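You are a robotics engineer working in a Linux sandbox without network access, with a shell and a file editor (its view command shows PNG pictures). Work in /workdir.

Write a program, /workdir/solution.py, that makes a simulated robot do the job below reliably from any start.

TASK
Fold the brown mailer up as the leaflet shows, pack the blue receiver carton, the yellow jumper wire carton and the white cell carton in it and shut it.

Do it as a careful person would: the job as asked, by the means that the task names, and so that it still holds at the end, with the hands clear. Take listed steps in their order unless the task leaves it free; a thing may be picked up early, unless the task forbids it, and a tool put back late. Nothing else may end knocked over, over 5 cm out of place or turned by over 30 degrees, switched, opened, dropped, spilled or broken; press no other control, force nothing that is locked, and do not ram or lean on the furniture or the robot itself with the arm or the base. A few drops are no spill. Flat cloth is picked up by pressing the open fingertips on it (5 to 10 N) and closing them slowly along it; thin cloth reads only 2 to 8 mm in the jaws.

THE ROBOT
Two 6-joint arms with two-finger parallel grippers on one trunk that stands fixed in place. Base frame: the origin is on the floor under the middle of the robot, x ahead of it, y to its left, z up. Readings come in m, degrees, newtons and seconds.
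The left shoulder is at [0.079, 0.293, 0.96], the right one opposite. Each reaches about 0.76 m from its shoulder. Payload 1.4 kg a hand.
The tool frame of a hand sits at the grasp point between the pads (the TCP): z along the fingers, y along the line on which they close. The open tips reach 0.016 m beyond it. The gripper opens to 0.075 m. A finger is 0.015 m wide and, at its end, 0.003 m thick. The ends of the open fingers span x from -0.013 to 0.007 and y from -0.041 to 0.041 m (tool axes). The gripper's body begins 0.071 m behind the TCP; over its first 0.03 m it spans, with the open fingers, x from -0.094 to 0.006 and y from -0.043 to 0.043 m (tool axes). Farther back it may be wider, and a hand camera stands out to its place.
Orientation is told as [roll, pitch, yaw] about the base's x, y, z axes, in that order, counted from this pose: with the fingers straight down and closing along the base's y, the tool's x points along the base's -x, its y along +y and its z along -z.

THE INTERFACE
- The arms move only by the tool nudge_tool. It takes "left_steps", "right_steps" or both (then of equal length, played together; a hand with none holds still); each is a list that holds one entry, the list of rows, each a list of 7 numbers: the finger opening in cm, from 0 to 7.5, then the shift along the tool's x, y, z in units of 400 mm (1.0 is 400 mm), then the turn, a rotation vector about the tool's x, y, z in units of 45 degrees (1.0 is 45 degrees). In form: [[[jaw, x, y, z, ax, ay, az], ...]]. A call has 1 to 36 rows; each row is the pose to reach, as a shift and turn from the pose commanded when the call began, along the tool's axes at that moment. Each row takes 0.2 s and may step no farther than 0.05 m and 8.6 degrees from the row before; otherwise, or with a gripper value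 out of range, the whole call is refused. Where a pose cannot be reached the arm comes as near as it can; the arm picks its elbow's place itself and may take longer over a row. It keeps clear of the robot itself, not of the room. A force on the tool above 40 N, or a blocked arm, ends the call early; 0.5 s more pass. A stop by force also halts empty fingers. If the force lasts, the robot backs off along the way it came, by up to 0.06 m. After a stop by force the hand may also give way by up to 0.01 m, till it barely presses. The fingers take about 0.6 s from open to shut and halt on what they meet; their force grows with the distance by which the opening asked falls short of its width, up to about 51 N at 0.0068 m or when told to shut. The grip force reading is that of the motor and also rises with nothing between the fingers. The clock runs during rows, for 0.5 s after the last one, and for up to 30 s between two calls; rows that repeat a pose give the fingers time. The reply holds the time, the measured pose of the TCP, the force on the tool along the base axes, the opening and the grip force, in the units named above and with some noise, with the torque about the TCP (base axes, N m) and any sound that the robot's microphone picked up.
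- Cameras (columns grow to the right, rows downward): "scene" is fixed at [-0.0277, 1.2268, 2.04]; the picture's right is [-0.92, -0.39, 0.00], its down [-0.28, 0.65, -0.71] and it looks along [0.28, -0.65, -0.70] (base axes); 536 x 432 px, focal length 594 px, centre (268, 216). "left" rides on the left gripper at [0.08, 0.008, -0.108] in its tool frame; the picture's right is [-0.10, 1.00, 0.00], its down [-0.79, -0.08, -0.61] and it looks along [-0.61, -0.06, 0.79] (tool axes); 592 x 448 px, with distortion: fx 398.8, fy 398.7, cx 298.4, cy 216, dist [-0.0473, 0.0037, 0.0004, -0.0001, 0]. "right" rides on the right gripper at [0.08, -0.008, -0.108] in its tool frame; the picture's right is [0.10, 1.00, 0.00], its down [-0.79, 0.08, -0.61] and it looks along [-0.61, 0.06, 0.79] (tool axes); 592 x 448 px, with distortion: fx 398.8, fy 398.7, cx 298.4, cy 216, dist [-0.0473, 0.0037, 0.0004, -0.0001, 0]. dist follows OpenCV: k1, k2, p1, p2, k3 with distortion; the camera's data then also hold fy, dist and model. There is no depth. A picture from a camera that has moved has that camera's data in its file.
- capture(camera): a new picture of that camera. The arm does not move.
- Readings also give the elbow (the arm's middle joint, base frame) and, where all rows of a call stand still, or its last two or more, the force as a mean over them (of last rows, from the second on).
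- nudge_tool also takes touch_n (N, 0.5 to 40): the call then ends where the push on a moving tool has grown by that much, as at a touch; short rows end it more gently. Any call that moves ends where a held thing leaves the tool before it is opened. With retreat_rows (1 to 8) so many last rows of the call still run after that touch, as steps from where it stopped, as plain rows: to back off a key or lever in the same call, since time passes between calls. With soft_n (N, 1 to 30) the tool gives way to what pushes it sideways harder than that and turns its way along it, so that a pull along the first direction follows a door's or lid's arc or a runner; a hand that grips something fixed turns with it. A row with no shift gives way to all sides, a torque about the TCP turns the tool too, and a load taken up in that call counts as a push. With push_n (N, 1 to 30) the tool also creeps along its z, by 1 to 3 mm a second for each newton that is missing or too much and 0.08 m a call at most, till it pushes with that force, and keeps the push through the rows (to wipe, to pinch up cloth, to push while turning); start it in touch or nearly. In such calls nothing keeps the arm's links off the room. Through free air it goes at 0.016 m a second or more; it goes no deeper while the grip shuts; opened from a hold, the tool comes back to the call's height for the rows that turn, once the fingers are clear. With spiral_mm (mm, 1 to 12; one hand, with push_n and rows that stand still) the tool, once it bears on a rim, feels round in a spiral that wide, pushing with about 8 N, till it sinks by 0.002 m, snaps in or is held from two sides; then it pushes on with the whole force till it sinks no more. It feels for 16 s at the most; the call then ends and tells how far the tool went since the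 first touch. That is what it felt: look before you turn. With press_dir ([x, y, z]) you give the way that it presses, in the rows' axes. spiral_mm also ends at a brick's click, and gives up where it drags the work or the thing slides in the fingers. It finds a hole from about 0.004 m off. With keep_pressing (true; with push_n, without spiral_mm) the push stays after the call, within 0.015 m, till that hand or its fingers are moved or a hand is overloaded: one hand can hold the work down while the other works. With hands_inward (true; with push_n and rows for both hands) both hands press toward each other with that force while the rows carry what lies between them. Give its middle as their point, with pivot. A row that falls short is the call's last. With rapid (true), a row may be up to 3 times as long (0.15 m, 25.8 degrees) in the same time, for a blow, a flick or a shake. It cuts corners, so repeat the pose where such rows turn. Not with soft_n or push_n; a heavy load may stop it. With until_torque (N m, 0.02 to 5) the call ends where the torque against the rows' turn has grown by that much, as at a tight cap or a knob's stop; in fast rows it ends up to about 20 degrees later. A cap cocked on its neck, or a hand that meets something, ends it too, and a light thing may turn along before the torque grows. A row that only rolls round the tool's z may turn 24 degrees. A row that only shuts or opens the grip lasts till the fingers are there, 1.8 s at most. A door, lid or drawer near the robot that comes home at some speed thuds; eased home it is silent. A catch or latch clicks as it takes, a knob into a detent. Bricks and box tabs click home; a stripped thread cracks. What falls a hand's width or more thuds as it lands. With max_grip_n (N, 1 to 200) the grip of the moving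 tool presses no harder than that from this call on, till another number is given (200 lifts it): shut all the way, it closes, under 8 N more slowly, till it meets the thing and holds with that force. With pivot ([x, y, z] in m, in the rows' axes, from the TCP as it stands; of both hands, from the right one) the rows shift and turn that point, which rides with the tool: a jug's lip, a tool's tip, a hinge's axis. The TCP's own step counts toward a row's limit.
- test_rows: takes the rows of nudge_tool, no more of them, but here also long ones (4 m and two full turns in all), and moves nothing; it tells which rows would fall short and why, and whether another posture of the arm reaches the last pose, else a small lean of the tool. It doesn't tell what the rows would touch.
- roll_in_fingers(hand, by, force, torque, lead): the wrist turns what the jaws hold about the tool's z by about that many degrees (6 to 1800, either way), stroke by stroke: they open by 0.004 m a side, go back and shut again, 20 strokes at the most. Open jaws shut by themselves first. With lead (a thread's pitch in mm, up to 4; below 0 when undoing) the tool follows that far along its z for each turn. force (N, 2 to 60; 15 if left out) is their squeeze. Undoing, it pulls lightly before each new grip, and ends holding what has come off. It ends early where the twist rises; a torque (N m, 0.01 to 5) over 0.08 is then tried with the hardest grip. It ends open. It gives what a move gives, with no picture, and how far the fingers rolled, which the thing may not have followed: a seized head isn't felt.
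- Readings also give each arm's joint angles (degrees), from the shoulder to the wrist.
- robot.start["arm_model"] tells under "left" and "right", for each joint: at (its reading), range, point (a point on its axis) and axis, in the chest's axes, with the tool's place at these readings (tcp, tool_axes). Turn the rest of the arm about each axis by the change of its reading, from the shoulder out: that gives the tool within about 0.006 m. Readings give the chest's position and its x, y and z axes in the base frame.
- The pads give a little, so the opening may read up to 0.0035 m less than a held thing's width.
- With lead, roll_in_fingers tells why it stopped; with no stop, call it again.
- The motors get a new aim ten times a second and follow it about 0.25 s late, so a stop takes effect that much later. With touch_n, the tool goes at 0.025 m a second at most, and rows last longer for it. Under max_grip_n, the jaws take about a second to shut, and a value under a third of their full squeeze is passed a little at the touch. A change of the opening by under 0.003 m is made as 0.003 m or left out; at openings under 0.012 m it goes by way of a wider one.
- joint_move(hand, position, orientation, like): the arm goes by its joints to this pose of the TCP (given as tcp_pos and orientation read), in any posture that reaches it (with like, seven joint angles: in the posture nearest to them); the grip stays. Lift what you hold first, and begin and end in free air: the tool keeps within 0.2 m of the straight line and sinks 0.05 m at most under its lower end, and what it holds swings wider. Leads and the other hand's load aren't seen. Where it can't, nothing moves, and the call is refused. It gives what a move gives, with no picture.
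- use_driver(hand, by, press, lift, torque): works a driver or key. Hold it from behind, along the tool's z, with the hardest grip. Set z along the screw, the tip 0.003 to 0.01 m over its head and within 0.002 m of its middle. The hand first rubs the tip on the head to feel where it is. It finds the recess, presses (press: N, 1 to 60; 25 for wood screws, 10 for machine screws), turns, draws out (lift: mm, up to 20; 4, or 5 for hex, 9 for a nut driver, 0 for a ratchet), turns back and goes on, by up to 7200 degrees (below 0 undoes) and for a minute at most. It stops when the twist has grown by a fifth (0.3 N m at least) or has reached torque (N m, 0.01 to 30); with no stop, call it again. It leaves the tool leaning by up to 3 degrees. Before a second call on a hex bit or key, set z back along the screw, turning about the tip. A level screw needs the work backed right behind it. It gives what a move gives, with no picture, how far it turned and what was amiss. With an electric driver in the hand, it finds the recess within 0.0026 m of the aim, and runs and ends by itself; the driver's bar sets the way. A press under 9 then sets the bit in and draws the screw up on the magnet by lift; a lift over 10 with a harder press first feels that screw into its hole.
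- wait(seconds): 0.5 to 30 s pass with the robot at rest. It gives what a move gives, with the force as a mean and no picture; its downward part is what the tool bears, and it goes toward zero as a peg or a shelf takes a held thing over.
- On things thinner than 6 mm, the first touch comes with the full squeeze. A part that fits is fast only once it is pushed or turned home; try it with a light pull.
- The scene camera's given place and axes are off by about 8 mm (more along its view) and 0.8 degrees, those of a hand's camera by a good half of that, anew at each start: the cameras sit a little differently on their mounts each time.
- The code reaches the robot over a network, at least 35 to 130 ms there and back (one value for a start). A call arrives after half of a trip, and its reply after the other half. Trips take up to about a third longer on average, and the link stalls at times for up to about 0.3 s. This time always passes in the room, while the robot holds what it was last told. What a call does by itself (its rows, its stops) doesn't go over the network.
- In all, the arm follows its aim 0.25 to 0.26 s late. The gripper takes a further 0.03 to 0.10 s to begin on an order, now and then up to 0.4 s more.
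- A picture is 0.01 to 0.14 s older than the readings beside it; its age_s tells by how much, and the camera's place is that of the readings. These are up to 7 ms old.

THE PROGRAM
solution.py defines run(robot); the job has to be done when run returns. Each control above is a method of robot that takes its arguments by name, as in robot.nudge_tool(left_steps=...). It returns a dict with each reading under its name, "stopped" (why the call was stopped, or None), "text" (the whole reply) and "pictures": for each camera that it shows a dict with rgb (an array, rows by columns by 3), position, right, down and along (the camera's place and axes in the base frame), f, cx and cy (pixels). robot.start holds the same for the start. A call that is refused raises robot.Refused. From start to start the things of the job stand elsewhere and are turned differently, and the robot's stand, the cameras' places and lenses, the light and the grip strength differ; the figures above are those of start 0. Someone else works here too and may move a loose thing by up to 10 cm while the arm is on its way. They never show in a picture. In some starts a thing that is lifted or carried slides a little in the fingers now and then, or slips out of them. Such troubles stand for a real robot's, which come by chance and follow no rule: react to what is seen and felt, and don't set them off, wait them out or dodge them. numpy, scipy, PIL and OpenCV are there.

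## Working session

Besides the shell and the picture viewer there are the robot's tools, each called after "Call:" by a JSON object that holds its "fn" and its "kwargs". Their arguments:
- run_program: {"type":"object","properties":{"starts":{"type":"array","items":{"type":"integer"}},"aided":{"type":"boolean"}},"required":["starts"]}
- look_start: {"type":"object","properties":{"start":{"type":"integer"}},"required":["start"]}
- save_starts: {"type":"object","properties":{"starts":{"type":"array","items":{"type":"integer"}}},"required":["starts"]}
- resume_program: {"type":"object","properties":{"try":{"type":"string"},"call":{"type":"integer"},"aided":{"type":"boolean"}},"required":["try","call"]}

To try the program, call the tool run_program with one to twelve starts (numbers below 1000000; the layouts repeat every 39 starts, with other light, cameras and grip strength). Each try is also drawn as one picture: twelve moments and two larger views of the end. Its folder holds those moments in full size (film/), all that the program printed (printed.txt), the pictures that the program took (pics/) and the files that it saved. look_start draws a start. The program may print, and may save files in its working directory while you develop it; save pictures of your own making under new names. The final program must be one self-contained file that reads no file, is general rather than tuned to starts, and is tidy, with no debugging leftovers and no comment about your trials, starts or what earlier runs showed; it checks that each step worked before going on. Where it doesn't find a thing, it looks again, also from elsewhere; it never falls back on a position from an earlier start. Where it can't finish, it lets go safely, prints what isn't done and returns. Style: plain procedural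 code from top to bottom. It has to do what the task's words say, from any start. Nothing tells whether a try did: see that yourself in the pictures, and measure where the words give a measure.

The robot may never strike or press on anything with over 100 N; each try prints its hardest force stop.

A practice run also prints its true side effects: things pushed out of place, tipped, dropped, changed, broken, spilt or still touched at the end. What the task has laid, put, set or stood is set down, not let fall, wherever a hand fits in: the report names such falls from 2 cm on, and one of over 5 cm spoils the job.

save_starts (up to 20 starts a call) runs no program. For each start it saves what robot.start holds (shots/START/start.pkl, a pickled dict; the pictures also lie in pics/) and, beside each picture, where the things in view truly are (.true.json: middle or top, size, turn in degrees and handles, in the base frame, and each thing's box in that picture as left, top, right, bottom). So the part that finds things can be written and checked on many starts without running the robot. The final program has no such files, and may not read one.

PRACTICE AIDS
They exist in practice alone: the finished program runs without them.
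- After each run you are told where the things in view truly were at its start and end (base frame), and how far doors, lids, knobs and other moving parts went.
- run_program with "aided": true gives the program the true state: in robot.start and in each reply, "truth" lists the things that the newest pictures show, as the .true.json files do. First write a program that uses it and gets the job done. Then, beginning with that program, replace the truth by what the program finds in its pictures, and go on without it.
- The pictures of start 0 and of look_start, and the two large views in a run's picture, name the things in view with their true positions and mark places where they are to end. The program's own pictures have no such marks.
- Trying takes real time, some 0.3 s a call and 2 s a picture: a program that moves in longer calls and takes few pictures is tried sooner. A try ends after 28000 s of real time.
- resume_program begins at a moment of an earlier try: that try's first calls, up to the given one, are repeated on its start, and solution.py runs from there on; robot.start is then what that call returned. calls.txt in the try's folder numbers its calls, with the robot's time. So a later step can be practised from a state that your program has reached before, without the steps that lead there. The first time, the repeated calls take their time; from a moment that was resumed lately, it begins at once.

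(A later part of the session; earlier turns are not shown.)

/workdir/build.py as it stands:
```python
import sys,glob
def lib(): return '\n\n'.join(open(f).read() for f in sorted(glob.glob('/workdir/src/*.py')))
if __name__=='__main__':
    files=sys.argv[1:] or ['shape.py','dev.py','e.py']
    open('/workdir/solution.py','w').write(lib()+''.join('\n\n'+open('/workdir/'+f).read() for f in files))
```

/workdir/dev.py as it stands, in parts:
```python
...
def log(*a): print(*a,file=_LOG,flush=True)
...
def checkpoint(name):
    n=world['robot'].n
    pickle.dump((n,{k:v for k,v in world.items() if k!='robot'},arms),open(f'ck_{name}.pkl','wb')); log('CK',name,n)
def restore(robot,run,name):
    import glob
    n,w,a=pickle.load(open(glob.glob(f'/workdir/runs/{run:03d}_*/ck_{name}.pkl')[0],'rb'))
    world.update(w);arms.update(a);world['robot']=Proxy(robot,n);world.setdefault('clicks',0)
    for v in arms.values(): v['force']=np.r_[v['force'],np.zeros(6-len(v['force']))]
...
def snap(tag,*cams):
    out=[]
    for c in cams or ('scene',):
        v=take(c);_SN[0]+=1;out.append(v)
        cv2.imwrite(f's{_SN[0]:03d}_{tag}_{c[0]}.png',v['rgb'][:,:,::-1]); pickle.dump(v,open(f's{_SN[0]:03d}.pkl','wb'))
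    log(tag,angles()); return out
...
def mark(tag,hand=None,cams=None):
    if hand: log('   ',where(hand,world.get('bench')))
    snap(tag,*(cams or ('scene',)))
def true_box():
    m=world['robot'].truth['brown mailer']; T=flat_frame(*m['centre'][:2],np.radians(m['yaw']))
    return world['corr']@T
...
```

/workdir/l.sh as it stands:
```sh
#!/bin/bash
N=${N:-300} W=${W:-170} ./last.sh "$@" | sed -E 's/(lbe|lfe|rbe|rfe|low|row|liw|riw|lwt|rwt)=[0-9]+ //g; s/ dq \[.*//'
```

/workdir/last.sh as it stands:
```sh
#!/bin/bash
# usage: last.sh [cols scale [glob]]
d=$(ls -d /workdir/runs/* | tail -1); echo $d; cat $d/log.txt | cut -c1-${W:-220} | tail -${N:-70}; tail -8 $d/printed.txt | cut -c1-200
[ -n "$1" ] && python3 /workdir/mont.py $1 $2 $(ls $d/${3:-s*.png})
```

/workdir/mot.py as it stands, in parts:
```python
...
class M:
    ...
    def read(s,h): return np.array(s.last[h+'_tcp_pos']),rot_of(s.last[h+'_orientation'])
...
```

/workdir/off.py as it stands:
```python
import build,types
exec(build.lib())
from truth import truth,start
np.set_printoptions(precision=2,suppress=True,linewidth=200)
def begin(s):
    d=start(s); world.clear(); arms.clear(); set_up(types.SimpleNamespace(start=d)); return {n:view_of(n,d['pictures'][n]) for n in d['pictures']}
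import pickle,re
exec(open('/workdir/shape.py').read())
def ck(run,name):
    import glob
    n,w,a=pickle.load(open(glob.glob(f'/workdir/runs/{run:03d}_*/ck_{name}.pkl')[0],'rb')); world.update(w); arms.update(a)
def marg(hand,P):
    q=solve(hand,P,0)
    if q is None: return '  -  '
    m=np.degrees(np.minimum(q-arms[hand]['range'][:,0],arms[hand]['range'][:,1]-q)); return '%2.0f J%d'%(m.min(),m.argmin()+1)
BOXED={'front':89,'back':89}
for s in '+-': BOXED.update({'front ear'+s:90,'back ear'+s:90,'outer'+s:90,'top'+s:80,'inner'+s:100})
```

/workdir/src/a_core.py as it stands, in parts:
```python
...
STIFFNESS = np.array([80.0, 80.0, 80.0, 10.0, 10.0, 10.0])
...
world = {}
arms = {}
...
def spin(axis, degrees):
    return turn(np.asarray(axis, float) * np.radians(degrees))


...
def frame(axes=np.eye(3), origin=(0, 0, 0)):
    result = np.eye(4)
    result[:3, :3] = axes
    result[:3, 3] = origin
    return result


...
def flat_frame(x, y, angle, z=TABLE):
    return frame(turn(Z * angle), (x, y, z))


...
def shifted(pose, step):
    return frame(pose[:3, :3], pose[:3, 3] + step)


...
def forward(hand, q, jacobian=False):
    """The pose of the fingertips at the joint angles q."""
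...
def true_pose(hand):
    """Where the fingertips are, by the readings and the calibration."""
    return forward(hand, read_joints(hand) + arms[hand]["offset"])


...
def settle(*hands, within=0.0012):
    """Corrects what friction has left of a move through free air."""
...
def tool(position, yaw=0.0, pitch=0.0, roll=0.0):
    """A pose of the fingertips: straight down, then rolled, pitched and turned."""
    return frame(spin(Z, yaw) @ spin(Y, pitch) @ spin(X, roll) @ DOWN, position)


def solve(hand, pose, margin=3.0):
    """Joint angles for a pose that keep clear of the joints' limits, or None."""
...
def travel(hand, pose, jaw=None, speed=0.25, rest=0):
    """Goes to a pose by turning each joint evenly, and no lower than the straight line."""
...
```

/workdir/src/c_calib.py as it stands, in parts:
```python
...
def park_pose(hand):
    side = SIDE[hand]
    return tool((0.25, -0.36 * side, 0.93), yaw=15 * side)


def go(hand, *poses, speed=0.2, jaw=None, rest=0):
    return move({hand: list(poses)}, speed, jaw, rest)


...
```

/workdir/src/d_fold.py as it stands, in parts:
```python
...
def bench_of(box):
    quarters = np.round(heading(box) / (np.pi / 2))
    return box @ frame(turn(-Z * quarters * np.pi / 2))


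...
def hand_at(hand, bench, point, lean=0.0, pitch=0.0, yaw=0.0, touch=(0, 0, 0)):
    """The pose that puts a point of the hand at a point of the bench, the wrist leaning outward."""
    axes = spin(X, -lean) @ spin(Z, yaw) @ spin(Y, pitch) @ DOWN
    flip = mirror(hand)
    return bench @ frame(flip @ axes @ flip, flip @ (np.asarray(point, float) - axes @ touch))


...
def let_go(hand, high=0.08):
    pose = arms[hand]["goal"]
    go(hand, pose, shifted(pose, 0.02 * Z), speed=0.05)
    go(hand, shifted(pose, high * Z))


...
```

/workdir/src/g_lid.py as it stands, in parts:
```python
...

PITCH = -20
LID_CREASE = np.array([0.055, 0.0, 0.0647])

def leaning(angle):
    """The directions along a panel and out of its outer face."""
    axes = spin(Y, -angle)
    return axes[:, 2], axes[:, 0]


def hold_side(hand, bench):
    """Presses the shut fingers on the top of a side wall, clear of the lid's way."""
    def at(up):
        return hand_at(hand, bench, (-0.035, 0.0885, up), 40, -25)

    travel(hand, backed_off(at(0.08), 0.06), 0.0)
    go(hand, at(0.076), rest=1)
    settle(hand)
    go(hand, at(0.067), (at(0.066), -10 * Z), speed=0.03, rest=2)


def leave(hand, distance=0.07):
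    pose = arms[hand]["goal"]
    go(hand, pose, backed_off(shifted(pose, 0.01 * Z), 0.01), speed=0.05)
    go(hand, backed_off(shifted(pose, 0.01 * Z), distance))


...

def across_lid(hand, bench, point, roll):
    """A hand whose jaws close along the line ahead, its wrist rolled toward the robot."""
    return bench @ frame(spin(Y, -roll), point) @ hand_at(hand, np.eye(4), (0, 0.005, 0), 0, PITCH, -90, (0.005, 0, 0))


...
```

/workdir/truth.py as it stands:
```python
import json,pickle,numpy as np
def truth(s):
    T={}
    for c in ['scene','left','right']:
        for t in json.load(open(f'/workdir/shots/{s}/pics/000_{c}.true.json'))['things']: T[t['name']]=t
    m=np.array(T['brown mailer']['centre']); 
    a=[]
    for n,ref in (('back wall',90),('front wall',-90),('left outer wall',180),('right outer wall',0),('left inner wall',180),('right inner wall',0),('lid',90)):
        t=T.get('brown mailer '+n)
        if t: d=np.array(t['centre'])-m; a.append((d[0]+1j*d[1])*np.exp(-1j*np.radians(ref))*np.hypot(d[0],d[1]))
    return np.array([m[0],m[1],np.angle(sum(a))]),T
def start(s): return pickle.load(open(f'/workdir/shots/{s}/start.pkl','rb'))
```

```bash
cd /workdir && ./l.sh | grep -v '^    [lr] at' | awk '/CK held/{p=1} p||!/  f=/' | grep -v '^x \|^front\|^tuck' | tail -68
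```

```text
/workdir/runs/054_start2
wing bw=91 fw=91 llwg=15 rlwg=25 | [0.45, 0.122, 0.742] -89.0 t1
wing149 fw=90 ld=-4 rlwg=133 | [0.451, 0.123, 0.741] -88.0 t0
wing158 fw=90 ld=-4 rlwg=139 | [0.451, 0.123, 0.741] -88.0 t0
wing167 fw=90 ld=-4 rlwg=141 | [0.451, 0.123, 0.741] -88.0 t0
set bw=89 fw=90 llwg=15 ld=-2 rlwg=86 | [0.451, 0.124, 0.742] -87.0 t0
wing bw=91 fw=91 llwg=31 rlwg=86 | [0.45, 0.122, 0.742] -88.0 t0
wing149 fw=90 llwg=138 ld=-4 | [0.45, 0.121, 0.741] -89.0 t0
wing158 bw=88 fw=90 llwg=149 ld=-4 | [0.451, 0.12, 0.741] -89.0 t0
wing167 bw=88 fw=90 llwg=160 ld=-6 | [0.451, 0.12, 0.741] -89.0 t0
set bw=89 fw=90 llwg=98 ld=-1 rlwg=86 | [0.451, 0.12, 0.741] -89.0 t0
CK wings 508
0.0021
creased bw=91 fw=90 llwg=98 ld=1 rlwg=86 tf=44 | [0.453, 0.12, 0.741] -87.0 t0
CK held 545
    f=1.0 lag=2.1 [ 50.   0. 192.] [ 49.   0. 190.]
l2 bw=91 fw=90 llwg=98 ld=5 rlwg=86 tf=53 | [0.453, 0.119, 0.741] -87.0 t0
    f=1.4 lag=5.1 [ 41.   0. 185.] [ 39.   0. 180.]
l6 bw=91 fw=90 llwg=98 ld=8 rlwg=86 tf=61 | [0.453, 0.119, 0.741] -87.0 t0
    f=2.3 lag=4.6 [ 27.   1. 174.] [ 28.   0. 169.]
l12 bw=91 fw=90 llwg=98 ld=14 rlwg=86 tf=72 | [0.453, 0.119, 0.741] -87.0 t0
    f=3.2 lag=5.5 [ 16.   1. 163.] [ 15.   0. 157.]
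l20 bw=91 fw=90 llwg=98 ld=21 rlwg=86 tf=78 | [0.453, 0.119, 0.741] -87.0 t0
    f=4.3 lag=-5.6 [ -5.   1. 140.] [  4.   0. 146.]
l28 bw=91 fw=90 llwg=98 ld=35 rlwg=87 tf=83 | [0.453, 0.119, 0.741] -87.0 t0
    f=3.1 lag=-2.7 [-23.   2. 131.] [-10.   0. 134.]
l35 bw=91 fw=90 llwg=98 ld=45 rlwg=88 tf=67 | [0.455, 0.119, 0.741] -88.0 t0
    f=2.4 lag=-1.7 [-31.   3. 120.] [-13.   0. 121.]
l42 bw=91 fw=90 llwg=98 ld=53 rlwg=88 tf=66 | [0.455, 0.119, 0.741] -88.0 t0
    f=2.0 lag=-7.7 [-39.   4. 104.] [-18.   0. 112.]
l49 fw=90 llwg=98 ld=63 rlwg=88 tf=65 | [0.456, 0.119, 0.741] -88.0 t0
    f=0.6 lag=-6.2 [-36.   5.  96.] [-22.   0. 102.]
l56 fw=90 llwg=98 ld=69 rlwg=89 tf=64 | [0.464, 0.114, 0.741] -93.0 t0
    f=0.0 lag=-3.9 [-34.   4.  89.] [-26.   0.  93.]
l63 fw=90 llwg=98 ld=75 rlwg=89 tf=61 | [0.469, 0.111, 0.741] -97.0 t0
CK entered 571
    f=0.0 lag=-1.5 [-32.   4.  88.] [-32.   0.  90.]
l66 fw=90 llwg=98 ld=74 rlwg=89 tf=58 | [0.47, 0.111, 0.741] -97.0 t0
    f=0.0 lag=2.3 [-36.  -1.  89.] [-40.   0.  87.]
l70 fw=90 llwg=98 ld=70 rlwg=89 tf=53 | [0.47, 0.111, 0.741] -97.0 t0
    f=0.5 lag=3.7 [-33.  -3.  86.] [-43.   0.  83.]
l77 fw=90 llwg=98 ld=74 rlwg=89 tf=45 | [0.47, 0.111, 0.741] -97.0 t0
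    f=1.4 lag=2.1 [-36.  -2.  78.] [-44.   0.  76.]
l84 fw=90 llwg=98 ld=82 rlwg=89 tf=45 | [0.47, 0.111, 0.741] -97.0 t0
    f=2.0 lag=3.3 [-38.  -3.  71.] [-45.   0.  68.]
l90 fw=90 llwg=98 ld=86 rlwg=89 tf=42 | [0.47, 0.111, 0.741] -97.0 t0
pressed fw=90 llwg=98 ld=87 rlwg=89 tf=32 | [0.47, 0.111, 0.741] -97.0 t0
shut bw=91 fw=91 llwg=98 ld=55 rlwg=89 tf=36 | [0.47, 0.111, 0.741] -97.0 t0
```

```bash
cd /workdir
python3 - <<'E'
s=open('/workdir/src/g_lid.py').read()
a=s.index('def across_lid')
s=s[:a]+'''def across_lid(bench, point, roll):
    """The left hand with its jaws along the line ahead and its wrist rolled toward the robot."""
    return bench @ frame(spin(Y, -roll), point) @ tool((0, 0, 0), -90, -25) @ frame(origin=(-0.005, 0, 0))


def on_tuck(bench, lid, tuck, jaw=0.055):
    """The near fingertip on the tuck's outer face, the far one over the lid."""
    near = LID_CREASE + 0.1048 * leaning(lid)[0] + np.array([0.04, 0.0015]) @ leaning(lid + tuck)
    roll = np.interp(lid, (0, 30, 60), (10, 15, 32))
    pose = across_lid(bench, near + spin(Y, -roll) @ X * jaw / 2, roll)
    return pose, bench[:3, :3] @ spin(Y, -lid - tuck), jaw


def on_lid(bench, lid, jaw, roll, radius=0.07):
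    """The far fingertip on the lid."""
    far = LID_CREASE + np.array([radius, 0.0015]) @ leaning(lid)
    return across_lid(bench, far - spin(Y, -roll) @ X * jaw / 2, roll), bench[:3, :3] @ spin(Y, -lid), jaw


def steer(hand, stages, force, limit):
    """Follows stages (pose, axes, opening) with whatever force, told in those axes, keeps the tips on their way."""
    for pose, axes, jaw in stages:
        go(hand, (pose, axes @ force), speed=0.06, jaw=jaw, rest=1)
        lag = (pose - true_pose(hand))[:3, 3]
        levers = forward(hand, arms[hand]["q"], True)[1][:3]
        log("    f=", np.round(force, 1), "lag", np.round(axes.T @ lag * 1000, 1))
        force = force + 0.6 * axes.T @ np.linalg.solve(levers / STIFFNESS @ levers.T + 0.002 * np.eye(3), lag)
        force *= min(1, limit / np.linalg.norm(force))
    return force


def shut_lid(bench):
    hand = "left"
    first = on_tuck(bench, 0, 45)[0]
    travel(hand, shifted(first, 0.04 * Z), 0.055)
    go(hand, shifted(first, 0.01 * Z), rest=1)
    settle(hand)
    force = -1.0 * X
    for lid, tuck in ((2, 55), (6, 65), (11, 75), (17, 85), (23, 94), (29, 102), (35, 108), (41, 112), (47, 115), (53, 116),
                      (58, 116), (63, 114)):
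        force = steer(hand, [on_tuck(bench, lid, tuck)], force, 9)
        mark("l%d" % lid)
    checkpoint("entered")
    force = -2.0 * X
    for lid, jaw, roll in ((64, 0.047, 32), (68, 0.055, 25), (73, 0.06, 15), (79, 0.06, 8), (85, 0.06, 0), (90, 0.06, 0)):
        force = steer(hand, [on_lid(bench, lid, jaw, roll)], force, 12)
        mark("l%d" % lid)
    go(hand, (on_lid(bench, 90, 0.06, 0)[0], -12 * Z), rest=2)
    mark("pressed", hand)
    checkpoint("pressed")
    world["robot"].wait(seconds=30)
    let_go(hand)
    mark("shut", hand)
'''
s=s.replace('PITCH = -20\n','').replace('(-0.035, 0.0885, up), 40, -25)','(-0.035, 0.0885, up), 30, -25)').replace('-10 * Z), speed=0.03','-18 * Z), speed=0.03')
open('/workdir/src/g_lid.py','w').write(s)
E
cat > o1.py <<'E'
from off import *
ck(51,'held')
box=flat_frame(0.45,0.12,-np.pi/2); bench=bench_of(box)
HR=hand_at('right',bench,(-0.035,0.0885,0.068),30,-25);W={'wing+':87,'wing-':87}
for l,t in ((0,45),(17,85),(35,108),(53,116),(63,114)):
    p,w,j=on_tuck(bench,l,t); print(l,t,near('left',p,j,box,dict(BOXED,lid=l+1,tuck=t,**W),0.015,other=HR))
for l,t,j,r in ((64,113,.047,32),(68,100,.055,25),(73,97,.06,15),(90,90,.06,0)):
    p,w,j=on_lid(bench,l,j,r); print(l,near('left',p,j,box,dict(BOXED,lid=l+1,tuck=t,**W),other=HR))
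E
python3 o1.py; cat > e.py <<'E'
def look():
    snap('x'); world['bench']=bench_of(true_box()); return world['bench']
def run(robot):
    restore(robot,54,'held'); go('right',(arms['right']['goal'],-16*Z),rest=2); bench=look()
    shut_lid(bench); leave('right'); travel('left',park_pose('left')); travel('right',park_pose('right')); snap('end'); world['robot'].wait(seconds=30); snap('end')
E
python3 build.py
```

```text
0 45 tuck:-1(f--0) ARMS 49 f-/m5
17 85 lid:14(f+0) tuck:-1(f--0) ARMS 48 body/m5
35 108 lid:12(f+0) tuck:-0(f--0)
53 116 lid:11(f+0) tuck:-0(f-0) ARMS 40 f-/body
63 114 front:13(f--0) lid:8(f+0) tuck:-0(f--0) ARMS 37 f-/body
64 front:11(f-0) lid:-0(f+0) tuck:4(f-0) ARMS 39 f-/body
68 front:10(f--0) lid:-0(f+0) tuck:8(f--0) ARMS 40 f-/body
73 lid:-1(f+0) ARMS 39 f-/body
90 lid:-1(f+0) ARMS 35 f-/body
```

Call:
{"fn": "resume_program", "kwargs": {"try": "054_start2", "call": 545, "aided": true}}

```text
start 2: the program crashed; ended at 927 s after 37 calls; force stops 0; side effects: spares box lid is still touched; spares box flap is still touched; spares box right roll is still touched; picture: runs/055_start2/film.png
truly, at the start (base frame, m): brown mailer middle [0.432, 0.118, 0.741], turned -93.0 degrees; blue receiver carton middle [0.301, -0.089, 0.748], turned 82.0 degrees; brown mailer inside top [0.436, 0.118, 0.743], turned -93.0 degrees; yellow jumper wire carton middle [0.376, -0.183, 0.748], turned 23.0 degrees; white cell carton middle [0.542, -0.108, 0.749], turned 130.0 degrees; brown mailer front wall middle [0.347, 0.122, 0.741], turned to 0.0 degrees (shut 90.0, open 0.0); brown mailer right inner wall middle [0.423, -0.073, 0.741], turned to 0.0 degrees (shut 90.0, open 0.0); brown mailer left front ear middle [0.354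, 0.233, 0.741], turned to -0.0 degrees (shut 90.0, open 0.0); brown mailer right front ear middle [0.343, 0.011, 0.741], turned to -0.0 degrees (shut 90.0, open 0.0); brown mailer right wall top middle [0.424, -0.039, 0.741], turned to 0.0 degrees (shut 90.0, open 0.0); brown mailer left outer wall middle [0.438, 0.24, 0.741], turned to -0.0 degrees (shut 90.0, open 0.0); brown mailer right outer wall middle [0.426, -0.004, 0.741], turned to -0.0 degrees (shut 90.0, open 0.0); brown mailer left wall top middle [0.44, 0.275, 0.741], turned to 0.0 degrees (shut 90.0, open 0.0); brown mailer back wall middle [0.518, 0.114, 0.741], turned to -0.0 degrees (shut 90.0, open 0.0); brown mailer left inner wall middle [0.442, 0.309, 0.741], turned to 0.0 degrees (shut 90.0, open 0.0); brown mailer right back ear middle [0.511, 0.003, 0.741], turned to 0.0 degrees (shut 90.0, open 0.0)
truly, at the end (base frame, m): brown mailer middle [0.459, 0.117, 0.741], turned -90.0 degrees; blue receiver carton middle [0.301, -0.089, 0.748], turned 82.0 degrees; brown mailer inside top [0.463, 0.117, 0.743], turned -90.0 degrees; yellow jumper wire carton middle [0.376, -0.183, 0.748], turned 23.0 degrees; white cell carton middle [0.542, -0.108, 0.749], turned 130.0 degrees; brown mailer lid middle [0.491, 0.118, 0.853], turned to 21.5 degrees (shut 90.0, open 0.0); brown mailer tuck flap middle [0.444, 0.117, 0.892], turned to 85.3 degrees (shut 90.0, open 0.0); brown mailer right wall top middle [0.459, 0.03, 0.805], turned to 82.3 degrees (shut 90.0, open 0.0); brown mailer right front ear middle [0.429, 0.03, 0.772], turned to 89.7 degrees (shut 90.0, open 0.0); brown mailer right lid wing middle [0.47, 0.036, 0.844], turned to 85.7 degrees (shut 90.0, open 0.0); brown mailer right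 outer wall middle [0.459, 0.027, 0.773], turned to 90.2 degrees (shut 90.0, open 0.0); brown mailer right inner wall middle [0.459, 0.034, 0.774], turned to 97.0 degrees (shut 90.0, open 0.0); brown mailer left lid wing middle [0.47, 0.194, 0.844], turned to 98.0 degrees (shut 90.0, open 0.0); brown mailer front wall middle [0.405, 0.117, 0.773], turned to 90.2 degrees (shut 90.0, open 0.0); brown mailer back wall middle [0.512, 0.118, 0.773], turned to 91.2 degrees (shut 90.0, open 0.0); brown mailer left wall top middle [0.459, 0.205, 0.805], turned to 78.6 degrees (shut 90.0, open 0.0)
truly, parts that move: brown mailer front wall turns from 90 (shut) to 0 (open) degrees: 0 at the start, 0 to 91.1 on the way, 90.2 at the end; brown mailer right inner wall turns from 90 (shut) to 0 (open) degrees: 0 at the start, 0 to 97.3 on the way, 97 at the end; brown mailer left front ear turns from 90 (shut) to 0 (open) degrees: -0 at the start, -0 to 90 on the way, 90 at the end; brown mailer right front ear turns from 90 (shut) to 0 (open) degrees: -0 at the start, -0 to 89.7 on the way, 89.7 at the end; brown mailer right wall top turns from 90 (shut) to 0 (open) degrees: 0 at the start, 0 to 82.3 on the way, 82.3 at the end; brown mailer left outer wall turns from 90 (shut) to 0 (open) degrees: -0 at the start, -0 to 90.4 on the way, 89.7 at the end; brown mailer right outer wall turns from 90 (shut) to 0 (open) degrees: -0 at the start, -0 to 90.2 on the way, 90.2 at the end; brown mailer left wall top turns from 90 (shut) to 0 (open) degrees: 0 at the start, 0 to 79.1 on the way, 78.6 at the end
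Traceback (most recent call last):
  File "solution.py", line 1232, in run
    shut_lid(bench); leave('right'); travel('left',park_pose('left')); travel('right',park_pose('right')); snap('end'); world['robot'].wait(seconds=30); snap('end')
    ~~~~~~~~^^^^^^^
  File "solution.py", line 1058, in shut_lid
    force = steer(hand, [on_lid(bench, lid, jaw, roll)], force, 12)
  File "solution.py", line 1035, in steer
    go(hand, (pose, axes @ force), speed=0.06, jaw=jaw, rest=1)
    ~~^^^^^^^^^^^^^^^^^^^^^^^^^^^^^^^^^^^^^^^^^^^^^^^^^^^^^^^^^
  File "solution.py", line 576, in go
    return move({hand: list(poses)}, speed, jaw, rest)
  File "solution.py", line 1208, in move
    if not ok and not o: raise Unfinished('stopped')
                         ^^^^^^^^^^^^^^^^^^^^^^^^^^^
<run_path>.Unfinished: stopped
```

```bash
cd /workdir && ./l.sh | tail -68
```

```text
/workdir/runs/055_start2
x bw=91 fw=90 llwg=98 ld=1 rlwg=86 tf=44 | [0.453, 0.119, 0.741] -87.0 t0
    f= [-1. -0. -0.] lag [ 2.6 -2.7  2.1]
l2 bw=91 fw=90 llwg=98 ld=6 rlwg=86 tf=50 | [0.453, 0.119, 0.741] -87.0 t0
    f= [-0.8 -0.1  0.3] lag [-1.  -2.5  1.3]
l6 bw=91 fw=90 llwg=98 ld=10 rlwg=86 tf=54 | [0.453, 0.119, 0.741] -87.0 t0
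    f= [-0.9 -0.3  0.3] lag [-4.8 -2.6  2.8]
l11 bw=91 fw=90 llwg=98 ld=14 rlwg=86 tf=62 | [0.453, 0.119, 0.741] -87.0 t0
    f= [-1.4 -0.6  0.4] lag [-4.7 -2.5  1.6]
l17 bw=91 fw=90 llwg=98 ld=20 rlwg=86 tf=72 | [0.453, 0.119, 0.741] -87.0 t0
    f= [-2.1 -1.   0.3] lag [-5.6 -2.6  0.8]
l23 bw=91 fw=90 llwg=98 ld=27 rlwg=86 tf=81 | [0.453, 0.119, 0.741] -87.0 t0
    f= [-3.  -1.3  0.4] lag [-5.8 -3.2  0. ]
l29 bw=91 fw=90 llwg=98 ld=34 rlwg=88 tf=93 | [0.454, 0.119, 0.741] -87.0 t0
    f= [-4.  -1.8  0.5] lag [-4.6 -3.2 -1.1]
l35 bw=90 fw=90 llwg=98 ld=42 rlwg=88 tf=101 | [0.454, 0.119, 0.741] -87.0 t0
    f= [-4.7 -2.1  0.7] lag [1.4 2.4 7.9]
l41 bw=90 fw=90 llwg=98 ld=34 rlwg=87 tf=116 | [0.455, 0.119, 0.741] -87.0 t0
    f= [-4.9 -2.1  1.2] lag [0.3 3.  6.9]
l47 bw=90 fw=90 llwg=98 ld=38 rlwg=88 tf=116 | [0.455, 0.119, 0.741] -88.0 t0
    f= [-5.2 -2.   1.7] lag [1.  2.9 5.5]
l53 bw=90 fw=90 llwg=98 ld=36 rlwg=87 tf=114 | [0.46, 0.117, 0.741] -90.0 t0
    f= [-5.4 -2.   2.2] lag [14.   6.4 19.9]
l58 bw=90 fw=90 llwg=98 ld=32 rlwg=86 tf=116 | [0.46, 0.117, 0.741] -90.0 t0
    f= [-5.  -1.9  3.4] lag [16.2  6.5 20.5]
l63 bw=87 fw=90 llwg=98 ld=39 rlwg=87 tf=116 | [0.46, 0.117, 0.741] -90.0 t0
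CK entered 574
    f= [-2. -0. -0.] lag [-28.1   7.1   8. ]
l64 bw=91 fw=90 llwg=98 ld=36 rlwg=87 tf=116 | [0.46, 0.117, 0.741] -90.0 t0
    f= [-3.5  0.   0. ] lag [-31.6   5.5  17.1]
l68 bw=91 fw=90 llwg=98 ld=32 rlwg=87 tf=79 | [0.46, 0.117, 0.741] -90.0 t0
    f= [-5.1 -0.1  0.7] lag [-32.4   7.2  26.3]
l73 bw=91 fw=90 llwg=98 ld=28 rlwg=86 tf=77 | [0.459, 0.117, 0.741] -90.0 t0
  ! 581 stopped in row 3 (left hand): the arm was blocked; the commanded pose is now the measured one stops so far: 1 / stopped in row 3 (left hand): the arm was blocked;
  ! 582  stops so far: 1
    go(hand, (pose, axes @ force), speed=0.06, jaw=jaw, rest=1)
    ~~^^^^^^^^^^^^^^^^^^^^^^^^^^^^^^^^^^^^^^^^^^^^^^^^^^^^^^^^^
  File "solution.py", line 576, in go
    return move({hand: list(poses)}, speed, jaw, rest)
  File "solution.py", line 1208, in move
    if not ok and not o: raise Unfinished('stopped')
                         ^^^^^^^^^^^^^^^^^^^^^^^^^^^
<run_path>.Unfinished: stopped
```

```bash
cd /workdir; ls; wc -l src/*.py dev.py shape.py e.py
```

```text
__pycache__
build.py
crop.py
dev.py
e.py
fit0.pkl
fit0.py
fit1.py
fitcol.py
fitcol2.py
geo.py
gview.py
kin.py
l.sh
last.sh
lib0.py
mont.py
mot.py
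o1.py
off.py
pics
roll.py
runs
shape.py
shots
solution.py
src
start0
summ.py
tab.pkl
tops.py
truth.py
v
vis0.py
  324 src/a_core.py
   43 src/b_0model.py
  194 src/b_vision.py
   89 src/c_calib.py
   97 src/d_fold.py
  133 src/e_sides.py
   45 src/f_pack.py
  126 src/g_lid.py
   79 dev.py
   77 shape.py
    5 e.py
 1212 total
```

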